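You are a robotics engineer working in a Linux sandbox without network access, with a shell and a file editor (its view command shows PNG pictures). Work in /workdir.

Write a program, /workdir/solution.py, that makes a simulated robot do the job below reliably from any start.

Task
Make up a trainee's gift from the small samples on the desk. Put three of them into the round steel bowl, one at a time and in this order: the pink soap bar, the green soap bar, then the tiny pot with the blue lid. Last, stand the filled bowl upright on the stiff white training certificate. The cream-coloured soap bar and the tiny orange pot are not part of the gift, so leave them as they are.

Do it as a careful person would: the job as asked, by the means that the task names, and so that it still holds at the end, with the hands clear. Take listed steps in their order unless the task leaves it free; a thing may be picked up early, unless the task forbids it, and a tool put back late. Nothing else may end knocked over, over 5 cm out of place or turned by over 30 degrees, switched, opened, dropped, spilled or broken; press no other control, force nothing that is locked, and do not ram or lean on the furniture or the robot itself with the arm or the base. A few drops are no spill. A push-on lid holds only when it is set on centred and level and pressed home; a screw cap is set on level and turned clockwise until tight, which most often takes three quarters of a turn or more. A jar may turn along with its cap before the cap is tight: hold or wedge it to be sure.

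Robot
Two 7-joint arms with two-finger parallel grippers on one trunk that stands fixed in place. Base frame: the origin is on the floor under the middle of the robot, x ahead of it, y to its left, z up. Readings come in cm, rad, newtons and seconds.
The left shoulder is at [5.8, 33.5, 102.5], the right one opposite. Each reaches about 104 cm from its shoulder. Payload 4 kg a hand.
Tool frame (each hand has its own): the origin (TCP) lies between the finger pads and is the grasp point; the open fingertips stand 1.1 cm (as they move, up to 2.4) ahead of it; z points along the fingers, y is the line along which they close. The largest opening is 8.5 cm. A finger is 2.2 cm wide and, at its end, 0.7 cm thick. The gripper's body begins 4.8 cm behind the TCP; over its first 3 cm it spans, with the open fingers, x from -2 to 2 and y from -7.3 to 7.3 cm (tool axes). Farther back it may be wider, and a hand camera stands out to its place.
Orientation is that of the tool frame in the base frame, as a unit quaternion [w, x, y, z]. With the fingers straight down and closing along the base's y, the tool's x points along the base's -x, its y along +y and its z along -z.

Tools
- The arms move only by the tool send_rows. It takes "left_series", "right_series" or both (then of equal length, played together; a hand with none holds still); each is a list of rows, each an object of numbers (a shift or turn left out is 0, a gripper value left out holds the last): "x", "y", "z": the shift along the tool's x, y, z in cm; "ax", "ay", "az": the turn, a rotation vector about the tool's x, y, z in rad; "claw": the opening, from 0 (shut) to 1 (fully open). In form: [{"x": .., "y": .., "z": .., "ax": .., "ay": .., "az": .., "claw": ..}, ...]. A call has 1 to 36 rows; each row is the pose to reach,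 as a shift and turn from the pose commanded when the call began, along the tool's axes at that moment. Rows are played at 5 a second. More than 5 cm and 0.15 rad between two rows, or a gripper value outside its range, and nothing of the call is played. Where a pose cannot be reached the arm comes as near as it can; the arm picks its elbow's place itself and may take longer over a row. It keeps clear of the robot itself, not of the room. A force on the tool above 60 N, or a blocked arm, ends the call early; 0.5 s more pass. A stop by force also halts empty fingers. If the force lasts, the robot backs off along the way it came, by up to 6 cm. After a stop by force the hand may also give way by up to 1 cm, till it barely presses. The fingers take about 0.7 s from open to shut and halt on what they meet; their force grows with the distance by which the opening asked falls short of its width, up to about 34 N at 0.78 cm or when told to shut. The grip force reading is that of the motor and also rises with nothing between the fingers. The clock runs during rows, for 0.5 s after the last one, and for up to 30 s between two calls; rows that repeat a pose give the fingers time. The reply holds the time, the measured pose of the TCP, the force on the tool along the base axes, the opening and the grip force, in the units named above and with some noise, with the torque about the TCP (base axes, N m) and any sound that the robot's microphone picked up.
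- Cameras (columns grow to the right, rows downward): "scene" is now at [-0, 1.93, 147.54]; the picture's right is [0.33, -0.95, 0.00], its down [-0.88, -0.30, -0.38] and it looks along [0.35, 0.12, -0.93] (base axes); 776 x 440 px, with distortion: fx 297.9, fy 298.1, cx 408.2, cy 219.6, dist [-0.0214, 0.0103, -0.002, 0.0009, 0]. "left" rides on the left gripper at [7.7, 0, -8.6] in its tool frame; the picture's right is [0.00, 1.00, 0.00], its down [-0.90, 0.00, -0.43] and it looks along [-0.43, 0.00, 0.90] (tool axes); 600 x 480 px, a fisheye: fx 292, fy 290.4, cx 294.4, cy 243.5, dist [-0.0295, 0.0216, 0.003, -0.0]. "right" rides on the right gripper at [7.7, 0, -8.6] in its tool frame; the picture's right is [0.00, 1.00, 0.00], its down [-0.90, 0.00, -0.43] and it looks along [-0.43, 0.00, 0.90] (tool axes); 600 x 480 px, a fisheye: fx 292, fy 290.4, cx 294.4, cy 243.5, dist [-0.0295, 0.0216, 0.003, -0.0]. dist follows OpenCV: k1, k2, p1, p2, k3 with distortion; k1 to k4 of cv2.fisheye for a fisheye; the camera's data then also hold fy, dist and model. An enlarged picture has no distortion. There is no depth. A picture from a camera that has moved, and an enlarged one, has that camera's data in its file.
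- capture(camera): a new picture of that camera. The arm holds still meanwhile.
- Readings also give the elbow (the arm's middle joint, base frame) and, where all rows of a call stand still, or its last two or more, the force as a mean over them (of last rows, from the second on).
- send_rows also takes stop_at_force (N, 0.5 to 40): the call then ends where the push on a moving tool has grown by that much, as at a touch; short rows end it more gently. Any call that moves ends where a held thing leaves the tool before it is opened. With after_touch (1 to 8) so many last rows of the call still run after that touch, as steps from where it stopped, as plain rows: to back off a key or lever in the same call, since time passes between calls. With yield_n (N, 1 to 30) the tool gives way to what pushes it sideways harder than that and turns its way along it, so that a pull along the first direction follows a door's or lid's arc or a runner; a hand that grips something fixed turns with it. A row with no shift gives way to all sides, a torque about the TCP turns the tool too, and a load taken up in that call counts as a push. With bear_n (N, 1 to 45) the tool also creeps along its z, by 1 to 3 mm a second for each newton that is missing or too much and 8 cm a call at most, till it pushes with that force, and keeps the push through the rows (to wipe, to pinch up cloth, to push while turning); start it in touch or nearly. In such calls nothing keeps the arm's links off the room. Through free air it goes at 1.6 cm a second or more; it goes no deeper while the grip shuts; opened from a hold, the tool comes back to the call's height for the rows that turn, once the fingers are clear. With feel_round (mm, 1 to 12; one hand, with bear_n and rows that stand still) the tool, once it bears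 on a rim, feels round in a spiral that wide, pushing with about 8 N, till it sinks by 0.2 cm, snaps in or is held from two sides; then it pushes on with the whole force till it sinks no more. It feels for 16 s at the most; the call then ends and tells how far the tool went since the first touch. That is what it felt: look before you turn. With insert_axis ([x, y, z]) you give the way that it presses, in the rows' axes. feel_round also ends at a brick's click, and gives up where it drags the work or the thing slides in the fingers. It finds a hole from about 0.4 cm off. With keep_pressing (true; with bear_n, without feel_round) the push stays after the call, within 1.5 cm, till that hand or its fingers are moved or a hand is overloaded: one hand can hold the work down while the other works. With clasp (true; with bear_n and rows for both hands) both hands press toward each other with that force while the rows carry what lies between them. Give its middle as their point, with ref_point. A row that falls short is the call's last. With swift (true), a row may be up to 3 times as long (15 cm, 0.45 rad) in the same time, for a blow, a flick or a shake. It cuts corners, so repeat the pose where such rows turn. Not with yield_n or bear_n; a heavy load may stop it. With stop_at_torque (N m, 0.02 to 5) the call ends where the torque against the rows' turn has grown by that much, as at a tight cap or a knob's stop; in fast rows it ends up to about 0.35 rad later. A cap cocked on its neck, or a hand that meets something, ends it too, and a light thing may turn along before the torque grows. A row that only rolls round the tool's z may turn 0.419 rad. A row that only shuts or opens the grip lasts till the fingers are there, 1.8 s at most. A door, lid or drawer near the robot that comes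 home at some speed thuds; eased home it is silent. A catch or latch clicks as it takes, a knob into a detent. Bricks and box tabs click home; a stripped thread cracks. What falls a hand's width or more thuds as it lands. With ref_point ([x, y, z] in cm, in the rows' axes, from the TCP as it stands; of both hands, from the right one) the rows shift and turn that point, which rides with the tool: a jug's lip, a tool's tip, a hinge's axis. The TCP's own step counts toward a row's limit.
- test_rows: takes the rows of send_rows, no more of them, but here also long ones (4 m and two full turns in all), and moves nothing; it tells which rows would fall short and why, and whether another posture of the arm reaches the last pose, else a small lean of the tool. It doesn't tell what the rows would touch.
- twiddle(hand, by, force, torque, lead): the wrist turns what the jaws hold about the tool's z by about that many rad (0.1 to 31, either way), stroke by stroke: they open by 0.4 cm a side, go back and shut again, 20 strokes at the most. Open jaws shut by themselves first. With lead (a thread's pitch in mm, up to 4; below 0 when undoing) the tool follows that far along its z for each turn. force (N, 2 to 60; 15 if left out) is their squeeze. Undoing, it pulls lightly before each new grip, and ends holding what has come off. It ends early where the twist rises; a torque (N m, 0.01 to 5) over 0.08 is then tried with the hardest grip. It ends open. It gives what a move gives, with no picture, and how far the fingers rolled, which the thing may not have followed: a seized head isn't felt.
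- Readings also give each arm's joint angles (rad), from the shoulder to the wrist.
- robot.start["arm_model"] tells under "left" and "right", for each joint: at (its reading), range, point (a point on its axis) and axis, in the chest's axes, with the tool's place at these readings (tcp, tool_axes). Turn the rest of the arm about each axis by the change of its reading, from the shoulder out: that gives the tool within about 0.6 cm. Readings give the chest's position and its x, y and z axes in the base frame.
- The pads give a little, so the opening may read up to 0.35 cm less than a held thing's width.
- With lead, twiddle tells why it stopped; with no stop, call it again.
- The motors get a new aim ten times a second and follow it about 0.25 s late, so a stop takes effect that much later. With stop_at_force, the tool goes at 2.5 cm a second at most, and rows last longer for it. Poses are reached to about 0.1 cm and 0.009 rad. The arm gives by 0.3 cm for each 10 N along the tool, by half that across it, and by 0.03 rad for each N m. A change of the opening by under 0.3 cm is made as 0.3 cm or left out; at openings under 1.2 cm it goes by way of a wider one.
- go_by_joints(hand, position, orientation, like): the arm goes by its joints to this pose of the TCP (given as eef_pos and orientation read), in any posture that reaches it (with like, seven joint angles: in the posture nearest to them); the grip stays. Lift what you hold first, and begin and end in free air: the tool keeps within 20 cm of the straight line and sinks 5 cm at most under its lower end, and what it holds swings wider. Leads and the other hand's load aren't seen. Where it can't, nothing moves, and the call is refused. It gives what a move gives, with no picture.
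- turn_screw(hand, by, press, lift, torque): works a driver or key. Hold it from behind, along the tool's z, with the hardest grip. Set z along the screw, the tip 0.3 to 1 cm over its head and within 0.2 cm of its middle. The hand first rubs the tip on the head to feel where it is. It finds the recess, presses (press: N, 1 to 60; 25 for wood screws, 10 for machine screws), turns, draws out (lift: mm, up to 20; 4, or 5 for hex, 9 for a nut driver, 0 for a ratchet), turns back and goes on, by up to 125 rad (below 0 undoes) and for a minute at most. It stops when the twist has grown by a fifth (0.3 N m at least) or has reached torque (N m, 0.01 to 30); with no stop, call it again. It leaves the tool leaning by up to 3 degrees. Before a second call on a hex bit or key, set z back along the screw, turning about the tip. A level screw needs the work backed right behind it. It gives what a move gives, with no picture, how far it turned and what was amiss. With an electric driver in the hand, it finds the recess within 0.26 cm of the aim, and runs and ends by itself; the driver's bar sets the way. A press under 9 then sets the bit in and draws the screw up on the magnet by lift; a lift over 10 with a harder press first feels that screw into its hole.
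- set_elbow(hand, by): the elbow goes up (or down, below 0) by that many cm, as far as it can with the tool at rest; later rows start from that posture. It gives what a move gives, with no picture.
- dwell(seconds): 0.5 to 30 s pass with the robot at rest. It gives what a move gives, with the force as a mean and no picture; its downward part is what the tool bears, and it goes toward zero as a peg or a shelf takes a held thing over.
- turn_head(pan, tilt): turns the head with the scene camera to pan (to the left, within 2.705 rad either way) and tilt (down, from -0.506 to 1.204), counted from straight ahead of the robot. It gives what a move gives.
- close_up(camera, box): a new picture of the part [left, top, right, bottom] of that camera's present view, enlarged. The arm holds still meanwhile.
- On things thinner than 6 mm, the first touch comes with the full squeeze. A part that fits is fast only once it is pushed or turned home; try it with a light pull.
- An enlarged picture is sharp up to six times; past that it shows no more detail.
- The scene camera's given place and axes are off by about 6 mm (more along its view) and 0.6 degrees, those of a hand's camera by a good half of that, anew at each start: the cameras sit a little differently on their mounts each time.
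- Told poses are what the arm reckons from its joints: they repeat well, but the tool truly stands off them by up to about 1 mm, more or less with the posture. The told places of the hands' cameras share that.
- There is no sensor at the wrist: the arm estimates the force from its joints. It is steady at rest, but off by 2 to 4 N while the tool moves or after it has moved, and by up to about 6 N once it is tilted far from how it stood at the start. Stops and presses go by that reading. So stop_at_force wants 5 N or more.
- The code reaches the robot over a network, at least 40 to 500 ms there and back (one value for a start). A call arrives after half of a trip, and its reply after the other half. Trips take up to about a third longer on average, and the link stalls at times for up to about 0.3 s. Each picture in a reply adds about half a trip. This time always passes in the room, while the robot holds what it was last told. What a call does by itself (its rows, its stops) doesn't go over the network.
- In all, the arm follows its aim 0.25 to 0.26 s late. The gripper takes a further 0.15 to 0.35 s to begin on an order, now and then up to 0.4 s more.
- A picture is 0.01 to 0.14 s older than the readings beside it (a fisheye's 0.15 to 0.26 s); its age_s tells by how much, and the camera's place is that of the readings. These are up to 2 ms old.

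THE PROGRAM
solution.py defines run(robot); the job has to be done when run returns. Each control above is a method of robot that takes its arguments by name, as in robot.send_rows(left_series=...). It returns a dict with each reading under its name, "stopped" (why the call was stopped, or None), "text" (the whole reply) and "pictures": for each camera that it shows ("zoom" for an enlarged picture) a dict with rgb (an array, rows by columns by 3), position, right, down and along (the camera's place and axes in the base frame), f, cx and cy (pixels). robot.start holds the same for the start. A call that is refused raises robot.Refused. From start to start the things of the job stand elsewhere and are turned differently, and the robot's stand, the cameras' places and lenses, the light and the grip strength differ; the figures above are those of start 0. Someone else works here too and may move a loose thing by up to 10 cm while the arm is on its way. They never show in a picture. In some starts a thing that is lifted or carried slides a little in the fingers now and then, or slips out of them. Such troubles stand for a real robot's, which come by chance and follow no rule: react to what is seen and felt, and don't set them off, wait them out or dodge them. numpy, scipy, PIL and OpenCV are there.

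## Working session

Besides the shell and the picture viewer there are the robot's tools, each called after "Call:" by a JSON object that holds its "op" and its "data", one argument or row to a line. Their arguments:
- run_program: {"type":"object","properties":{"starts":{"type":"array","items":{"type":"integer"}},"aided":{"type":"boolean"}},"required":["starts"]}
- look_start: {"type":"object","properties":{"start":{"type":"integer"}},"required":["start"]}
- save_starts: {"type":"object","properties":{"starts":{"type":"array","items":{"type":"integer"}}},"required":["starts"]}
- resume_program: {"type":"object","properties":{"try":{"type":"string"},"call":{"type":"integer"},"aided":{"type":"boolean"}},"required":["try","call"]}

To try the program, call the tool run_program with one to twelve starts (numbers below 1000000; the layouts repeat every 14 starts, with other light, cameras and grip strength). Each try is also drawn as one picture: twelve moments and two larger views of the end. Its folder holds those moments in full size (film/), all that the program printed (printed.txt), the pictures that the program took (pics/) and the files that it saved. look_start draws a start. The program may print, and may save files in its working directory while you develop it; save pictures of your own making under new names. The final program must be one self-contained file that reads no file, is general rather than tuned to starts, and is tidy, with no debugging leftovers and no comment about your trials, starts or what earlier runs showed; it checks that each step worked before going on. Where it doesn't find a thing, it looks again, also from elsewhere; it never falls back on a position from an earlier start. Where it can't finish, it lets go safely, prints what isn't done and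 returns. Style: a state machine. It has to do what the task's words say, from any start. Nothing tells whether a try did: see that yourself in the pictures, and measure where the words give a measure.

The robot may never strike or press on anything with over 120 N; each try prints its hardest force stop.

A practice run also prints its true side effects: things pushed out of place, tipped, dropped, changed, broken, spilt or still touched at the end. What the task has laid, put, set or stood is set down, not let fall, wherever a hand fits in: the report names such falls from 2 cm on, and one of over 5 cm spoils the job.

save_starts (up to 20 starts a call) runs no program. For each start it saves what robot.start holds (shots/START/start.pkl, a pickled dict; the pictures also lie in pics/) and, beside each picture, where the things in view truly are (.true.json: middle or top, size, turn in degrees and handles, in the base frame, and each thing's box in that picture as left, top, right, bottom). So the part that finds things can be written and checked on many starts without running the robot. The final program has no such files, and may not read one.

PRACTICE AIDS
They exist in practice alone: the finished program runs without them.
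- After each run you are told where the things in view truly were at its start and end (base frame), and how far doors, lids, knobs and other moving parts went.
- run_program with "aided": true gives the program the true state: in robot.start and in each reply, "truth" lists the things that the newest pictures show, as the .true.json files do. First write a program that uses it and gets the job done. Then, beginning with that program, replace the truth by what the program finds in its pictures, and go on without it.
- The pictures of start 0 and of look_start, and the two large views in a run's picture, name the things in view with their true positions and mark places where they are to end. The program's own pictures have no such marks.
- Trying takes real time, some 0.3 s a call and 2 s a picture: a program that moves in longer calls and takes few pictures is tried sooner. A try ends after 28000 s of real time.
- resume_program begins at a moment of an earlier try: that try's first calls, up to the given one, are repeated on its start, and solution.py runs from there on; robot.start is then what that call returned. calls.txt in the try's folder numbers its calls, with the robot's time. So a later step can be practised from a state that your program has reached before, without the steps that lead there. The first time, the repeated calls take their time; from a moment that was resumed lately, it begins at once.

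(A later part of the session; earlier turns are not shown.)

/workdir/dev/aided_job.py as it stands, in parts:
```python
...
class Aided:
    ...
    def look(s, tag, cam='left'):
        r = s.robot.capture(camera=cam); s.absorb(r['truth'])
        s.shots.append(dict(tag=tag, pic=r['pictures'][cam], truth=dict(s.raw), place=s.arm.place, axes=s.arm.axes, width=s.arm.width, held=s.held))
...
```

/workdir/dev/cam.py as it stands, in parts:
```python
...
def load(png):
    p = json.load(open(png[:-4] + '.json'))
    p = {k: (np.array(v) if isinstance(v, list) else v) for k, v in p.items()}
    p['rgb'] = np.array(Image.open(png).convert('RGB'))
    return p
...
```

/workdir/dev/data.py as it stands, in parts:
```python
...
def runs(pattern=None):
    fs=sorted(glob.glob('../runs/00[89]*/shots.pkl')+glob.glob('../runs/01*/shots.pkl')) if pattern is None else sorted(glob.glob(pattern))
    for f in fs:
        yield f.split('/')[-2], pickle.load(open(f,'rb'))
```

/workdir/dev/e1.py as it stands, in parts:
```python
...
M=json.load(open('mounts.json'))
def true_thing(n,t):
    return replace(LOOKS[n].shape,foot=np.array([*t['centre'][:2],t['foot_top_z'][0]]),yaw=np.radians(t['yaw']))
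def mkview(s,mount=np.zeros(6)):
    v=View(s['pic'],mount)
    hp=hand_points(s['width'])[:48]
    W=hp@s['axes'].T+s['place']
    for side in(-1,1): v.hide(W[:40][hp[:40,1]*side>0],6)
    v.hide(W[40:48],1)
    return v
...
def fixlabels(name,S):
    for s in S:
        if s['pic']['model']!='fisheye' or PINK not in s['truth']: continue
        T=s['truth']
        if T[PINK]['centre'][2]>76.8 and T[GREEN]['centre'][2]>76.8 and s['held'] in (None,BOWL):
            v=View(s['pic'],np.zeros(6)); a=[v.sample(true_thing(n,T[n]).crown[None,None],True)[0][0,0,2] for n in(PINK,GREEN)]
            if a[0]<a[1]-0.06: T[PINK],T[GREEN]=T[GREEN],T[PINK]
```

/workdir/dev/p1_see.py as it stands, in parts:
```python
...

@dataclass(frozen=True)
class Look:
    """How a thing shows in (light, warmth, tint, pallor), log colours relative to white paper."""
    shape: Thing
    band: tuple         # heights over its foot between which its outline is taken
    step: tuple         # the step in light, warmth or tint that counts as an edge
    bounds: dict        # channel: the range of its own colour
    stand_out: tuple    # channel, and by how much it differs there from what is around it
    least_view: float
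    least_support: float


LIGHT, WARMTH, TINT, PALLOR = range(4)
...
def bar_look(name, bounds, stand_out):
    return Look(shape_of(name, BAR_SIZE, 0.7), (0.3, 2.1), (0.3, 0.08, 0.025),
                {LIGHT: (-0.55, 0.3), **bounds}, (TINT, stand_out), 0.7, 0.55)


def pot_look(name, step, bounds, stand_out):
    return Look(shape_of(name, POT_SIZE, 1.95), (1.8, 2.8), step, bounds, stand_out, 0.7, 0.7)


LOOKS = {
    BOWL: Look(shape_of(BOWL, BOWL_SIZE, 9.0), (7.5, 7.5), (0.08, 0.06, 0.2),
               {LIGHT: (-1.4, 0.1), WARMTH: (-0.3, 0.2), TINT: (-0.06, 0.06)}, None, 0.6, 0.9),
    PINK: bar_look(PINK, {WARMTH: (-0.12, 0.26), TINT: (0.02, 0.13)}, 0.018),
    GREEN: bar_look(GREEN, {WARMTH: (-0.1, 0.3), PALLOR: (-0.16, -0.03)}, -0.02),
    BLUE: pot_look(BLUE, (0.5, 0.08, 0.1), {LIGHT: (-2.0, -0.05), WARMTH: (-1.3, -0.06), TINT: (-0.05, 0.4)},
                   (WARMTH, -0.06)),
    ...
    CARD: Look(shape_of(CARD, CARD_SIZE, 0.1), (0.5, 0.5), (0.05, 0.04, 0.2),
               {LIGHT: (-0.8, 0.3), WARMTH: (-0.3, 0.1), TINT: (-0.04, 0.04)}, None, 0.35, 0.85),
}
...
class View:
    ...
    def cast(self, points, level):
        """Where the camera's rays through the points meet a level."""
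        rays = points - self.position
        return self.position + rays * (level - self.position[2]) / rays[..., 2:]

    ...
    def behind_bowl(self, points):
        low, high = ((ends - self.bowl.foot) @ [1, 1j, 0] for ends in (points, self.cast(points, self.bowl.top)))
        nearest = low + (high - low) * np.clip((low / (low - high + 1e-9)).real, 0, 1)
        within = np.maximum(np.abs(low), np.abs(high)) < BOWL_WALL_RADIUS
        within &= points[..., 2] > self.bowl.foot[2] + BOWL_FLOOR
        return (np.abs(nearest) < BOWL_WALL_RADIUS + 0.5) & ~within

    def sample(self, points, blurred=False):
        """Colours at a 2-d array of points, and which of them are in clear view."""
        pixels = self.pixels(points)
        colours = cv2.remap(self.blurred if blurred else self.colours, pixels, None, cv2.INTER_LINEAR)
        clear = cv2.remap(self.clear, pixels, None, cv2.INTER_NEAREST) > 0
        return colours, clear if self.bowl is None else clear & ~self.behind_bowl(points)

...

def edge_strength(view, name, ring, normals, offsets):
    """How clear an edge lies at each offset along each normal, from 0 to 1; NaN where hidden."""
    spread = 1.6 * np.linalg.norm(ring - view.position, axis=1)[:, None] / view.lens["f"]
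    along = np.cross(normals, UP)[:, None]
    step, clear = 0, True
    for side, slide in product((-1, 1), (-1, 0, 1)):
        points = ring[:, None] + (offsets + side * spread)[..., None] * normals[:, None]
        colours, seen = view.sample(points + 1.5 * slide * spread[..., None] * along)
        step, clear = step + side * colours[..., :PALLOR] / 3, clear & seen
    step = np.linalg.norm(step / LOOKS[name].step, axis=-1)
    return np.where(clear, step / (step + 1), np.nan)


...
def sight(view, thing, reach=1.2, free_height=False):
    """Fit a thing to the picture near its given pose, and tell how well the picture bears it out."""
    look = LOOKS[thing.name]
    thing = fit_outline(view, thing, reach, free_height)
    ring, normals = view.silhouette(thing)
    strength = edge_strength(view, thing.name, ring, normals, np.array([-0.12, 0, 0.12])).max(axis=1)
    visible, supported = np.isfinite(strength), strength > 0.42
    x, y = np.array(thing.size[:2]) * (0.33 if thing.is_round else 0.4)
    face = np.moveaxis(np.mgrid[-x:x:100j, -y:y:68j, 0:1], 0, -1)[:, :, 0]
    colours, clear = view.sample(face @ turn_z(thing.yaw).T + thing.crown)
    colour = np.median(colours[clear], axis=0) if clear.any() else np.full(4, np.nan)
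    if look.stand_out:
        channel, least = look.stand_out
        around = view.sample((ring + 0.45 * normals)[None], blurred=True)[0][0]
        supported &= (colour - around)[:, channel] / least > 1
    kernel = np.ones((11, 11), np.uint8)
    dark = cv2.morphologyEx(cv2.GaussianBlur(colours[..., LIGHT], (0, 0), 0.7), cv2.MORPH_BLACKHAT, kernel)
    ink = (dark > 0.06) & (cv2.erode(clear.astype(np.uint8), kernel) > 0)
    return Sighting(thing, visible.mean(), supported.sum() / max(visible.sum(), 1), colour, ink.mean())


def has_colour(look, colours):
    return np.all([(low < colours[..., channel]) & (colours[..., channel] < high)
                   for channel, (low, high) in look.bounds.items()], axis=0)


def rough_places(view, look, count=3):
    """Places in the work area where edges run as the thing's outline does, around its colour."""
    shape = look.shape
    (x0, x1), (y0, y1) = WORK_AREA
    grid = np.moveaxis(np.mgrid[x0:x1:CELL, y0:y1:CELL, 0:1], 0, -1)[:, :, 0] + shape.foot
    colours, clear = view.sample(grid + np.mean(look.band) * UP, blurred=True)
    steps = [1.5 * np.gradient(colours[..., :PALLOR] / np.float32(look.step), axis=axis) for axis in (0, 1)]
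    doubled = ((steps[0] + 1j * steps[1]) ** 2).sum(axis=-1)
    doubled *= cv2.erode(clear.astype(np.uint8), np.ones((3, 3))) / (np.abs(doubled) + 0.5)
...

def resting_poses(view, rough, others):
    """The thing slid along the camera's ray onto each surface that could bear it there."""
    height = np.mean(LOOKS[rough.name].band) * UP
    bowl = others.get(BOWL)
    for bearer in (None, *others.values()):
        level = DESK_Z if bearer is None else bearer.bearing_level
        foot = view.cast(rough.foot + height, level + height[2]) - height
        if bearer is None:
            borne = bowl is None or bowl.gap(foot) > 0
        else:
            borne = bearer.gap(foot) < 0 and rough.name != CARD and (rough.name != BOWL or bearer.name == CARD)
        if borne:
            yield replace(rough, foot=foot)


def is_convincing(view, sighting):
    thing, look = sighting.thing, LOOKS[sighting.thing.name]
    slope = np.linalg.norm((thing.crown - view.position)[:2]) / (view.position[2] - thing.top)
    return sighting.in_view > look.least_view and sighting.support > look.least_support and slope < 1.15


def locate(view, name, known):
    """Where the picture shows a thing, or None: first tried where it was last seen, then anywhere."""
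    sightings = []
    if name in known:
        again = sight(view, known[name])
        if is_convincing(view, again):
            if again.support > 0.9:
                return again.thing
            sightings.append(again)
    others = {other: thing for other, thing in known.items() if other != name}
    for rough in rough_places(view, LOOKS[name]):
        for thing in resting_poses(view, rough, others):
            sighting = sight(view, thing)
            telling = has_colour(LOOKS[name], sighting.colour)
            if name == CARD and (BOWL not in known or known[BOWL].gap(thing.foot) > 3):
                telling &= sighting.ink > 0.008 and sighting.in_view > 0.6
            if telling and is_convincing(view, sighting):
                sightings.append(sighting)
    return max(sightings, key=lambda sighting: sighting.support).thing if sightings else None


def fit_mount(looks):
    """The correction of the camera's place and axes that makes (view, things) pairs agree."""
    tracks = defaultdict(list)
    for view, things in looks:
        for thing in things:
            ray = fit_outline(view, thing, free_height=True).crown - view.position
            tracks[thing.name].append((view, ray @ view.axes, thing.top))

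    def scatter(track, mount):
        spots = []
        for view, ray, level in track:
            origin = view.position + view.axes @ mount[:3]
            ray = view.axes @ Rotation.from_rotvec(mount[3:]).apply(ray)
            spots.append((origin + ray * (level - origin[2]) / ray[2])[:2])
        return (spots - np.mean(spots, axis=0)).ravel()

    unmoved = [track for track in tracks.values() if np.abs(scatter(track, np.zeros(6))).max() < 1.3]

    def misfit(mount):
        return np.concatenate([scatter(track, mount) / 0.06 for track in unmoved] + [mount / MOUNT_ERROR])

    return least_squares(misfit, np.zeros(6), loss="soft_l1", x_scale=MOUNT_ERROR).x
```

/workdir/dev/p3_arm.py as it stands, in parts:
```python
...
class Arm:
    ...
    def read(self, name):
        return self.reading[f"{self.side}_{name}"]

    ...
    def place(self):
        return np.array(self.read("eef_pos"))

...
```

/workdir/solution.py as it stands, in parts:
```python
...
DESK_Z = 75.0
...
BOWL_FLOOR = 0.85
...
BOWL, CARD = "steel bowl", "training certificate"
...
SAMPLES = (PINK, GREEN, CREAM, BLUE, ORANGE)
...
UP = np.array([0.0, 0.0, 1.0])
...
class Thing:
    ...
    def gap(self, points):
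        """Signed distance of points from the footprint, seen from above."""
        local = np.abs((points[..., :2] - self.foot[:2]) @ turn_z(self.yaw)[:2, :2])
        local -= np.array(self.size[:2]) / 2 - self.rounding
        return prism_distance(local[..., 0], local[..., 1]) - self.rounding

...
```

```bash
cd /workdir/dev; cat data.py e1.py e6.py e7.py
```

```text
import pickle,glob,numpy as np,cv2,sys
def runs(pattern=None):
    fs=sorted(glob.glob('../runs/00[89]*/shots.pkl')+glob.glob('../runs/01*/shots.pkl')) if pattern is None else sorted(glob.glob(pattern))
    for f in fs:
        yield f.split('/')[-2], pickle.load(open(f,'rb'))
from data import *
import time,json
np.set_printoptions(precision=2,suppress=True,linewidth=200)
exec(open('p0_head.py').read()+open('p1_see.py').read())
cv2.setNumThreads(1)
M=json.load(open('mounts.json'))
def true_thing(n,t):
    return replace(LOOKS[n].shape,foot=np.array([*t['centre'][:2],t['foot_top_z'][0]]),yaw=np.radians(t['yaw']))
def mkview(s,mount=np.zeros(6)):
    v=View(s['pic'],mount)
    hp=hand_points(s['width'])[:48]
    W=hp@s['axes'].T+s['place']
    for side in(-1,1): v.hide(W[:40][hp[:40,1]*side>0],6)
    v.hide(W[40:48],1)
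    return v
def draw(v,t,im,c):
    r,_=v.silhouette(t); 
    for p in v.pixels(r): cv2.circle(im,(int(round(p[0])),int(round(p[1]))),1,c,-1)
def fixlabels(name,S):
    for s in S:
        if s['pic']['model']!='fisheye' or PINK not in s['truth']: continue
        T=s['truth']
        if T[PINK]['centre'][2]>76.8 and T[GREEN]['centre'][2]>76.8 and s['held'] in (None,BOWL):
            v=View(s['pic'],np.zeros(6)); a=[v.sample(true_thing(n,T[n]).crown[None,None],True)[0][0,0,2] for n in(PINK,GREEN)]
            if a[0]<a[1]-0.06: T[PINK],T[GREEN]=T[GREEN],T[PINK]
# global search (nothing known but the bowl) on every picture
from e1 import *
from multiprocessing import Pool
def one(f):
    name,S=next(runs(f)); fixlabels(name,S); rows=[]
    for i,s in enumerate(S):
        if s['pic']['model']!='fisheye' or s['held']==BOWL: continue
        v=mkview(s,np.array(M[name])); T={n:true_thing(n,t) for n,t in s['truth'].items()}
        if s['held'] and s['width']>3:
            h=T[s['held']]; v.hide(np.vstack([h.outline(-0.5),h.outline(h.size[2]+0.5)]),9)
        for n in LOOKS:
            if n==s['held']: continue
            v.bowl=None if n==BOWL else T[BOWL]
            known={m:T[m] for m in (BOWL,CARD) if m!=n}
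            t0=time.time(); f=locate(v,n,known); dt=time.time()-t0
            ref=sight(v,T[n]) if n in T else None
            rows.append(dict(run=name,i=i,tag=s['tag'],n=n,f=f,t=T.get(n),ref=ref,conv=ref and is_convincing(v,ref),dt=dt,fs=f and sight(v,f,0.2)))
    return [{**r,'f':r['f'] and vars(r['f']),'t':r['t'] and vars(r['t']),**{k:r[k] and {**vars(r[k]),'thing':vars(r[k].thing)} for k in('ref','fs')}} for r in rows]
if __name__=='__main__':
    fs=sorted(glob.glob('../runs/00[89]*/shots.pkl')+glob.glob('../runs/010*/shots.pkl'))
    with Pool(2) as p: R=sum(p.map(one,fs,1),[])
    pickle.dump(R,open('cands.pkl','wb'))
import pickle,numpy as np
np.set_printoptions(precision=3,suppress=True,linewidth=200)
R=pickle.load(open('cands.pkl','rb'))
def d(s): return s and 'view%.2f sup%.2f ink%.3f %s %s'%(s['in_view'],s['support'],s['ink'],s['colour'],s['thing']['foot'].round(1))
for n in sorted({r['n'] for r in R}):
    Q=[r for r in R if r['n']==n]
    e=lambda r: np.linalg.norm(r['f']['foot']-r['t']['foot']) if r['t'] else 99
    ok=[r for r in Q if r['f'] and e(r)<0.55]
    print('==',n,'ok',len(ok),'err',np.percentile([e(r) for r in ok],[50,95]),'sup',np.percentile([r['fs']['support'] for r in ok],[0,3,10,50]),'dt %.2f'%np.mean([r['dt'] for r in Q]))
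    for r in Q:
        if r['f'] and e(r)>=0.55: print('  WRONG',r['run'],r['i'],r['tag'][:10],'err %.1f'%e(r),d(r['fs']))
        if not r['f'] and (r['conv'] or (r['tag']=='hover '+n) or (r['tag']=='card' and 'cert' in n)): print('  miss',r['run'],r['i'],r['tag'][:10],d(r['ref']))
print('bowl in carry',sorted((round(float(r['ref']['in_view']),2),round(float(r['ref']['support']),2),round(float(np.linalg.norm(r['ref']['thing']['foot']-r['t']['foot'])),2)) for r in R if r['n']=='steel bowl' and r['tag'].startswith('carry')))
```

```bash
cd /workdir/dev; cp p1_see.py p1_see_v1.py; python3 - <<'EOF'
s=open('p1_see.py').read()
s=s.replace('''    least_view: float
    least_support: float
''','''    least_seen: float   # share of its outline that has to show
''')
s=s.replace('''                {LIGHT: (-0.55, 0.3), **bounds}, (TINT, stand_out), 0.7, 0.55)''','''                {LIGHT: (-0.5, 0.3), **bounds}, (TINT, stand_out), 0.65)''')
s=s.replace('''step, bounds, stand_out, 0.7, 0.7)''','''step, bounds, stand_out, 0.65)''')
s=s.replace('''None, 0.6, 0.9),''','''None, 0.58),''')
s=s.replace('''LIGHT: (-2.0, -0.05)''','''LIGHT: (-2.0, 0.1)''')
s=s.replace('''WARMTH: (-0.3, 0.1), TINT: (-0.04, 0.04)}, None, 0.35, 0.85),''','''WARMTH: (-0.3, 0.06), TINT: (-0.04, 0.04)}, None, 0.33),''')
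s=s.replace('''within &= points[..., 2] > self.bowl.foot[2] + BOWL_FLOOR''','''within &= points[..., 2] > DESK_Z + 1.0''')
a=s.index('@dataclass(frozen=True)\nclass Sighting'); b=s.index('def edge_strength')
s=s[:a]+'''@dataclass(frozen=True)
class Sighting:
    thing: Thing
    in_view: float      # share of its outline that is in clear view
    support: float      # share of that which shows as an edge
    contrast: float     # share of that along which it stands out in its own colour
    colour: np.ndarray
    ink: float          # share of its top that bears fine print


'''+s[b:]
s=s.replace('''    if look.stand_out:
        channel, least = look.stand_out
        around = view.sample((ring + 0.45 * normals)[None], blurred=True)[0][0]
        supported &= (colour - around)[:, channel] / least > 1
''','''    standing_out = supported
    if look.stand_out:
        channel, least = look.stand_out
        around = view.sample((ring + 0.45 * normals)[None], blurred=True)[0][0]
        standing_out = supported & ((colour - around)[:, channel] / least > 1)
''')
s=s.replace('''    return Sighting(thing, visible.mean(), supported.sum() / max(visible.sum(), 1), colour, ink.mean())''',
'''    support, contrast = (part.sum() / max(visible.sum(), 1) for part in (supported, standing_out))
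    return Sighting(thing, visible.mean(), support, contrast, colour, ink.mean())''')
a=s.index('def resting_poses'); b=s.index('def fit_mount')
s=s[:a]+'''def resting_poses(view, rough, others):
    """The thing slid along the camera's ray onto each surface that could bear it there."""
    height = np.mean(LOOKS[rough.name].band) * UP
    bearers = [other for other in others.values()
               if rough.name in SAMPLES or (rough.name, other.name) == (BOWL, CARD)]
    for bearer in (None, *bearers):
        level = DESK_Z if bearer is None else bearer.bearing_level
        foot = view.cast(rough.foot + height, level + height[2]) - height
        covers = [other for other in bearers if other.name in (BOWL, CARD) and other.gap(foot) < 0]
        if (bearer is None or bearer.gap(foot) < 0) and all(cover.bearing_level <= level for cover in covers):
            yield replace(rough, foot=foot)


def is_whole(view, sighting):
    """Whether enough of a thing shows, and steeply enough, to tell its place."""
    thing = sighting.thing
    slope = np.linalg.norm((thing.crown - view.position)[:2]) / (view.position[2] - thing.top)
    return sighting.in_view * sighting.support > LOOKS[thing.name].least_seen and slope < 1.15


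def is_telling(sighting, known):
    """Whether a sighting can only be of the thing that was looked for."""
    thing = sighting.thing
    if not has_colour(LOOKS[thing.name], sighting.colour):
        return False
    if thing.name in SAMPLES:
        return sighting.contrast > 0.6 and sighting.support > 0.72
    bears_bowl = thing.name == CARD and BOWL in known and known[BOWL].gap(thing.foot) < 3
    return sighting.support > 0.88 and (thing.name == BOWL or bears_bowl or sighting.ink > 0.004)


def locate(view, name, known):
    """A sighting of a thing, or None: it is tried where it was last seen, then anywhere."""
    sightings = []
    if name in known:
        again = sight(view, known[name])
        if again.support > 0.9 and again.in_view > 0.4:
            return again if is_whole(view, again) else None
        if again.support > 0.75:
            sightings.append(again)
    others = {other: thing for other, thing in known.items() if other != name}
    for rough in rough_places(view, LOOKS[name]):
        trials = [sight(view, thing) for thing in resting_poses(view, rough, others)]
        sightings += [sighting for sighting in trials if is_telling(sighting, known)]
    sightings = [sighting for sighting in sightings if is_whole(view, sighting)]
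    return max(sightings, key=lambda sighting: sighting.support + sighting.contrast, default=None)


'''+s[b:]
s=s.replace('def rough_places(view, look, count=3):','def rough_places(view, look, count=4):')
open('p1_see.py','w').write(s)
s=open('e6.py').read()
s=s.replace("f=locate(v,n,known);","fs=locate(v,n,known); f=fs and fs.thing;").replace("is_convincing(v,ref)","is_whole(v,ref) and ref.support>.75").replace("fs=f and sight(v,f,0.2)","fs=fs")
open('e6.py','w').write(s)
s=open('e7.py').read()
s=s.replace("sup%.2f ink","sup%.2f con%.2f ink").replace("s['support'],s['ink']","s['support'],s['contrast'],s['ink']")
s=s[:s.index("print('bowl in carry")]
open('e7.py','w').write(s)
EOF
export OMP_NUM_THREADS=1 OPENBLAS_NUM_THREADS=1; time python3 e6.py; python3 e7.py | cut -c1-150 | head -120
```

```text
== cream soap bar ok 81 err [0.043 0.116] sup [0.729 0.812 0.979 1.   ] dt 0.19
  miss 008_start1 8 check view1.00 sup1.00 con1.00 ink0.000 [-0.105  0.16   0.     0.029] [62. 44. 75.]
  miss 008_start1 15 carry pot  view1.00 sup1.00 con1.00 ink0.000 [-0.125  0.15  -0.004  0.023] [62.1 43.9 75. ]
  miss 008_start1 16 check view1.00 sup1.00 con1.00 ink0.000 [-0.114  0.155 -0.003  0.025] [62. 44. 75.]
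== green soap bar ok 113 err [0.091 0.202] sup [0.969 1.    1.    1.   ] dt 0.20
  miss 008_start1 1 hover pink view1.00 sup1.00 con1.00 ink0.000 [-0.024  0.076 -0.04  -0.026] [73.   3.9 75. ]
  miss 008_start1 5 hover pink view1.00 sup1.00 con1.00 ink0.000 [-0.025  0.077 -0.039 -0.025] [73.   3.9 75. ]
== orange pot ok 80 err [0.059 0.176] sup [1. 1. 1. 1.] dt 0.06
== pink soap bar ok 109 err [0.077 0.179] sup [0.76  0.807 0.885 1.   ] dt 0.21
  WRONG 009_start3 0 survey err 0.9 view1.00 sup0.84 con0.77 ink0.000 [-0.065  0.065  0.044  0.056] [61.8 -2.6 75. ]
  miss 009_start4 1 hover pink view1.00 sup0.97 con0.27 ink0.000 [-0.064  0.073  0.039  0.053] [53.  -7.5 75. ]
== pot with the blue lid ok 113 err [0.074 0.212] sup [1. 1. 1. 1.] dt 0.06
== steel bowl ok 95 err [0.08  0.159] sup [0.973 0.979 0.99  1.   ] dt 0.08
== training certificate ok 58 err [0.087 0.234] sup [0.891 0.914 0.969 1.   ] dt 0.39
  miss 008_start1 3 check view0.50 sup0.94 con0.94 ink0.001 [ 0.015 -0.048  0.002 -0.006] [35.8 16.2 75. ]
  miss 008_start1 8 check view0.50 sup0.94 con0.94 ink0.000 [ 0.008 -0.024  0.011  0.007] [35.8 16.2 75. ]
  miss 008_start1 12 check view0.49 sup0.94 con0.94 ink0.002 [ 0.006 -0.046  0.002 -0.005] [35.8 16.2 75. ]
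  miss 008_start1 16 check view0.50 sup0.94 con0.94 ink0.001 [ 0.01  -0.029  0.015  0.009] [35.8 16.2 75. ]
  miss 008_start1 22 check view0.50 sup0.77 con0.77 ink0.000 [ 0.047 -0.041 -0.002 -0.01 ] [35.6 16.2 75. ]
  miss 009_start0 18 check view0.42 sup1.00 con1.00 ink0.000 [-0.026 -0.022  0.005  0.001] [30.9  3.7 75. ]
  miss 009_start2 11 carry pot  view0.51 sup0.92 con0.92 ink0.005 [-0.07  -0.008  0.012  0.01 ] [32.9 22.4 75. ]
  miss 009_start3 18 check view0.43 sup0.83 con0.83 ink0.000 [-0.029  0.024  0.016  0.02 ] [37.6 16.3 75. ]
  WRONG 009_start4 1 hover pink err 0.6 view0.62 sup1.00 con1.00 ink0.027 [-0.014 -0.009  0.011  0.009] [38.6  0.7 75. ]
  miss 009_start7 0 survey view0.75 sup1.00 con1.00 ink0.000 [ 0.008 -0.021  0.005  0.001] [30.7  1.1 75. ]
  miss 009_start7 18 check view0.45 sup0.98 con0.98 ink0.000 [-0.037  0.002  0.006  0.007] [30.9  1.  75. ]
  miss 010_start11 25 check view0.50 sup0.90 con0.90 ink0.000 [ 0.004 -0.02   0.006  0.003] [34.7 11.8 75. ]
  miss 010_start12 5 check view0.61 sup1.00 con1.00 ink0.004 [-0.033 -0.015  0.006  0.003] [30.2  0.5 75. ]
  miss 010_start12 13 check view0.62 sup1.00 con1.00 ink0.004 [-0.033 -0.015  0.005  0.003] [30.3  0.5 75. ]
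  miss 010_start12 19 check view0.43 sup1.00 con1.00 ink0.000 [-0.018 -0.011  0.007  0.005] [30.3  0.2 75. ]
real	2m50.608s
user	5m15.502s
sys	0m0.721s
```

View /workdir/start0/pics/000_scene.png

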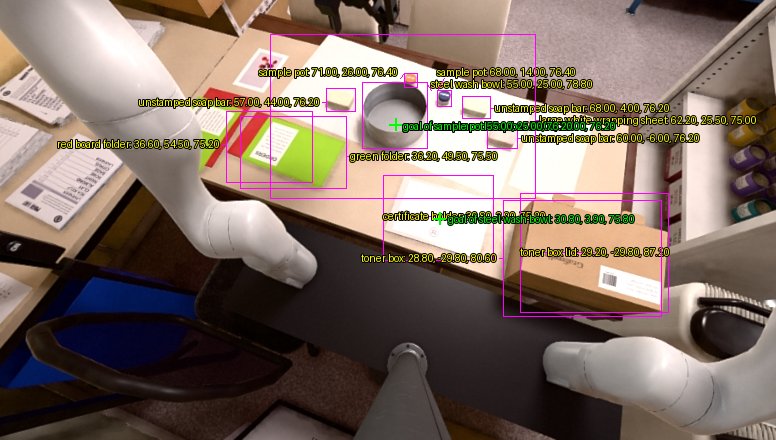

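```bash
cd /workdir/dev; cat > e8.py <<'EOF'
import pickle,numpy as np
np.set_printoptions(precision=3,suppress=True,linewidth=200)
R=pickle.load(open('cands.pkl','rb'))
for n in sorted({r['n'] for r in R}):
    for tag in ('survey','other'):
        C=np.array([r['ref']['colour'] for r in R if r['n']==n and r['conv'] and (r['tag']=='survey')==(tag=='survey') and r['ref']['thing']['foot'][2]<75.6])
        print(n[:12],tag,len(C),*[nm+str(np.percentile(C[:,k],[0,50,100])) for k,nm in enumerate('LWTP')])
print([ (r['run'],r['n'][:5]) for r in R if r['tag']=='survey' and not r['f']])
EOF
python3 e8.py
```

```text
cream soap b survey 16 L[-0.113 -0.069 -0.022] W[0.081 0.131 0.147] T[-0.04 -0.03 -0.02] P[-0.016 -0.008  0.   ]
cream soap b other 67 L[-0.155 -0.066 -0.022] W[0.054 0.132 0.167] T[-0.043 -0.031  0.   ] P[-0.023 -0.009  0.029]
green soap b survey 17 L[-0.039 -0.006  0.013] W[0.018 0.069 0.089] T[-0.078 -0.07  -0.045] P[-0.066 -0.057 -0.042]
green soap b other 39 L[-0.217 -0.034 -0.001] W[0.059 0.092 0.121] T[-0.095 -0.081 -0.039] P[-0.077 -0.064 -0.025]
orange pot survey 17 L[-0.487 -0.404 -0.302] W[0.373 0.485 0.561] T[0.103 0.125 0.156] P[0.194 0.212 0.229]
orange pot other 63 L[-0.605 -0.387 -0.13 ] W[0.144 0.476 0.646] T[0.074 0.119 0.161] P[0.114 0.214 0.248]
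pink soap ba survey 15 L[-0.082 -0.059 -0.036] W[0.022 0.069 0.077] T[0.042 0.048 0.071] P[0.049 0.061 0.075]
pink soap ba other 16 L[-0.187 -0.117 -0.054] W[0.071 0.088 0.105] T[0.039 0.064 0.088] P[0.053 0.079 0.107]
pot with the survey 17 L[-0.457 -0.315 -0.113] W[-0.22  -0.163 -0.125] T[0.035 0.057 0.109] P[0.005 0.026 0.075]
pot with the other 51 L[-1.275 -0.876 -0.047] W[-0.858 -0.487 -0.095] T[0.025 0.121 0.188] P[-0.075  0.041  0.085]
steel bowl survey 17 L[-0.451 -0.311 -0.184] W[-0.083 -0.033 -0.012] T[-0.017 -0.009  0.011] P[-0.025 -0.013 -0.004]
steel bowl other 78 L[-0.663 -0.372 -0.178] W[-0.101 -0.001  0.094] T[-0.025 -0.005  0.026] P[-0.024 -0.011  0.026]
training cer survey 17 L[-0.24  -0.011  0.05 ] W[-0.075 -0.021 -0.008] T[-0.002  0.006  0.026] P[-0.015  0.003  0.016]
training cer other 56 L[-0.115  0.001  0.076] W[-0.081 -0.016  0.024] T[-0.005  0.006  0.016] P[-0.017  0.003  0.02 ]
[('009_start3', 'cream'), ('009_start7', 'train')]
```

```bash
cd /workdir/dev; cat > e9.py <<'EOF'
from e1 import *
for name,S in runs():
    fixlabels(name,S); out=[]
    for i,s in enumerate(S):
        if s['pic']['model']!='fisheye' or not s['held']: continue
        n=s['held']; t=s['truth'][n]; rel=(np.array(t['centre'])-s['place'])@s['axes']
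        if n==BOWL:
            out.append('%s tilt%.0f z%.1f/%.1f'%(s['tag'][:6],t['tilt'],t['foot_top_z'][0],s['place'][2]-6.5)); continue
        if s['width']<3: continue
        if s['tag'].startswith('held'):
            v=mkview(s,np.array(M[name])); T=true_thing(n,t)
            r=sight(v,replace(T,foot=T.foot+[.8,-.6,.5]),2.0,True)
            out.append('%s v%.2f s%.2f e%s'%(n[:2],r.in_view,r.support,(r.thing.foot-T.foot).round(1))); r0=rel
        elif np.abs(rel-r0).max()>0.15: out.append('SLID%s tilt%.0f'%((rel-r0).round(1),t['tilt']))
    print(name[4:],' | '.join(out))
EOF
python3 e9.py
```

```text
start1 pi v0.64 s0.87 e[ 0.  -0.1 -0. ] | gr v0.45 s1.00 e[-0.   0.2 -0.2] | po v0.80 s0.77 e[-1.8  1.  -8. ] | held b tilt3 z78.0/79.0 | carry  tilt2 z77.8/79.0
start0 pi v0.64 s0.87 e[0.1 0.  0.1] | gr v0.65 s1.00 e[ 0.2 -0.   0. ] | SLID[0.1 0.  0.8] tilt12 | po v0.86 s0.87 e[-1.4  0.6 -6. ] | SLID[-0.2  0.   0.4] tilt0 | held b tilt2 z78.3/79.0 | carry  tilt2 z78.2/79.0
start2 pi v0.64 s1.00 e[-0.1  0.   0. ] | gr v0.64 s1.00 e[-0.2  0.  -0. ] | po v0.36 s0.63 e[ -6.2   3.9 -12.2] | held b tilt3 z78.0/79.0 | carry  tilt2 z78.2/79.0
start3 pi v0.65 s0.87 e[-0.  -0.   0.2] | gr v0.67 s1.00 e[ 0.  -0.1  0.1] | po v0.89 s0.74 e[-1.6  0.3 -6.4] | held b tilt3 z77.9/79.0 | carry  tilt2 z78.0/78.8
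start4 pi v0.66 s0.81 e[ 0.  -0.1  0.1] | gr v0.54 s1.00 e[ 0.   0.1 -0. ] | po v0.95 s0.74 e[-1.5  0.5 -6.6] | held b tilt3 z78.2/79.0 | carry  tilt2 z78.4/79.0
start5 pi v0.65 s1.00 e[0.  0.1 0. ] | gr v0.68 s1.00 e[ 0.  -0.   0.1] | SLID[-0.1  0.1  0.2] tilt12 | po v0.94 s0.76 e[-1.4  0.3 -6.5] | held b tilt3 z77.5/79.0 | carry  tilt3 z77.6/78.9
start6 pi v0.64 s1.00 e[-0.  -0.1  0.1] | gr v0.64 s1.00 e[ 0.1 -0.   0.1] | po v0.80 s0.90 e[-1.   0.5 -5.4] | held b tilt3 z78.1/79.0 | carry  tilt2 z78.5/79.2
start7 pi v0.66 s0.94 e[ 0.2 -0.  -0. ] | gr v0.35 s0.76 e[ 0.9 -1.1  3.1] | po v0.85 s0.89 e[-0.9  0.5 -6. ] | held b tilt2 z78.2/78.9 | carry  tilt2 z78.4/79.2
start10 pi v0.65 s0.90 e[ 0.  -0.1  0. ] | gr v0.64 s1.00 e[-0.   0.   0.1] | po v0.85 s0.89 e[-1.1  0.4 -6.1] | held b tilt2 z78.1/79.0 | carry  tilt2 z78.2/79.1
start11 pi v0.45 s0.77 e[ 0.5 -0.5  1.8] | gr v0.67 s1.00 e[-0.1  0.2 -0.1] | po v1.00 s0.75 e[-1.3  0.5 -6.6] | SLID[-0.1 -0.1  0.4] tilt12 | held b tilt2 z78.2/79.0 | carry  tilt0 z75.0/78.9 | held b tilt2 z78.3/79.0 | carry  tilt2 z78.4/79.1
start12 pi v0.65 s0.95 e[-0.  -0.1  0.1] | SLID[0.  0.1 0.4] tilt22 | gr v0.65 s1.00 e[ 0.  -0.1  0. ] | po v0.84 s0.86 e[-1.2  0.6 -5.9] | held b tilt2 z78.2/79.0 | carry  tilt3 z77.7/79.1
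start13 pi v0.64 s0.98 e[ 0.1 -0.   0. ] | gr v0.51 s1.00 e[-0.2  0.1  0. ] | po v0.82 s0.91 e[-1.2  0.3 -6. ] | held b tilt3 z78.1/79.0 | carry  tilt3 z78.1/79.0
start8 pi v0.62 s0.95 e[ 0.1 -0.1  0.1] | gr v0.69 s1.00 e[0. 0. 0.] | po v0.80 s0.84 e[-1.   0.1 -5.9] | held b tilt3 z78.0/78.9 | carry  tilt3 z78.2/79.0
start9 pi v0.65 s1.00 e[-0.1 -0.   0.1] | SLID[-0.   0.1  0.6] tilt22 | gr v0.49 s1.00 e[ 0.  -0.2  0. ] | SLID[-0.1 -0.   0.4] tilt12 | po v0.83 s0.88 e[-1.   0.3 -6.2] | held b tilt2 z78.2/79.0 | carry  tilt3 z78.0/78.9
```

```bash
cd /workdir/dev; grep -h "left the tool" ../runs/0*/log.txt | cut -c1-260; ls ../runs/010_start11; cat ../runs/010_start11/log.txt | tail -32 | cut -c1-200
```

```text
carry t=129.1 [50.08 31.52 85.44] [ 0.    0.   -0.01] err 18.86 F [1.3, -1.4, 0.7] w 0.0 stopped in row 9 (left hand): the held thing left the tool; the commanded pose is now the  []
lift t=56.9 [72.99  4.54 86.72] [-1.57  0.01 -0.45] err 1.33 F [-0.1, 1.1, -0.3] w 1.15 stopped in row 6 (left hand): the held thing left the tool; the commanded pose is now the  []
lift t=80.0 [73.21  4.09 87.92] [-1.55  0.   -0.45] err 0.17 F [0.2, 0.4, 0.1] w 0.7 stopped in row 7 (left hand): the held thing left the tool; the commanded pose is now the  []
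calls.txt
film
film.png
log.txt
pics
printed.txt
shots.pkl
solution.py
up t=133.2 [50.05 31.53 93.48] [ 0. -0. -0.] err 0.04 F [0.0, -0.3, 1.1] w 3.0 None []
   opening 8.5 8.51 0.1
over bowl t=136.6 [48.79 25.35 98.  ] [-0.19  0.   -0.01] err 0.12 F [0.3, -0.3, 1.5] w 8.51 None []
card t=139.1 [32.8  11.88 98.06] [0.   0.   0.01] err 0.12 F [0.2, -1.2, 0.8] w 8.51 None []
hover t=142.2 [51.05 33.06 91.53] [ 0.26  0.   -0.  ] err 0.06 F [0.8, -1.2, 1.5] w 3.65 None []
descend t=147.3 [51.03 32.92 81.45] [ 0.26 -0.01  0.  ] err 0.10 F [-0.1, -0.4, 1.0] w 3.65 None []
   opening 0 0.29 33.9
      > green soap bar [56.0, 26.1, 77.1] -63.0 0 rel 
      > pink soap bar [49.4, 23.2, 77.1] 58.0 0 rel 
      > pot with the blue lid [53.3, 18.5, 77.3] 37.0 0 rel 
      > steel bowl [52.9, 24.5, 78.8] 92.0 0 rel 
lift t=151.2 [51.04 33.   85.48] [0.26 0.   0.  ] err 0.02 F [1.0, -1.7, -3.6] w 0.29 None []
      > green soap bar [56.0, 26.2, 80.9] -63.0 2 rel 
      > pink soap bar [49.3, 23.4, 80.8] 58.0 2 rel 
      > pot with the blue lid [53.2, 18.7, 80.8] 37.0 2 rel 
      > steel bowl [52.8, 24.6, 82.5] 92.0 2 rel [-0.46  8.57  2.98]
carry t=155.5 [32.51 20.27 85.57] [0.26 0.   0.  ] err 0.10 F [-0.9, -0.6, -3.5] w 0.29 None []
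      > pink soap bar [37.4, 13.5, 81.0] -63.0 2 rel 
      > green soap bar [30.7, 10.7, 80.9] 58.0 2 rel 
      > pot with the blue lid [34.7, 6.0, 80.9] 37.0 2 rel 
      > steel bowl [34.3, 11.9, 82.6] 92.0 2 rel [-0.42  8.55  2.97]
lower t=159.5 [32.4  20.24 81.93] [ 0.26 -0.03  0.  ] err 0.54 F [0.3, -2.0, -2.3] w 0.29 stopped in row 15 (left hand): the force on the tool changed by as much as was asked; the  []
      > pink soap bar [37.3, 13.4, 77.6] -63.0 0 rel 
      > green soap bar [30.7, 10.6, 77.6] 58.0 0 rel 
      > pot with the blue lid [34.6, 5.8, 77.8] 37.0 0 rel 
      > steel bowl [34.2, 11.8, 79.3] 92.0 0 rel [-0.44  8.54  2.87]
   above plan [-0.05 -0.06 -0.07]
   opening 3.0 3.0 0.0
up t=163.4 [32.42 20.22 89.97] [ 0.26 -0.02  0.  ] err 0.09 F [0.4, 0.1, 0.1] w 3.0 None []
   opening 8.5 8.51 0.1
over bowl t=168.1 [30.58 14.53 97.95] [-0.65 -0.   -0.  ] err 0.07 F [-0.8, -0.5, 0.4] w 8.51 None []
END {'steel bowl': ([34.2, 11.8, 79.3], 0), 'training certificate': ([34.7, 11.9, 75.2], 0), 'pink soap bar': ([37.3, 13.4, 77.6], 0), 'green soap bar': ([30.7, 10.6, 77.6], 0), 'cream soap bar': ([62
```

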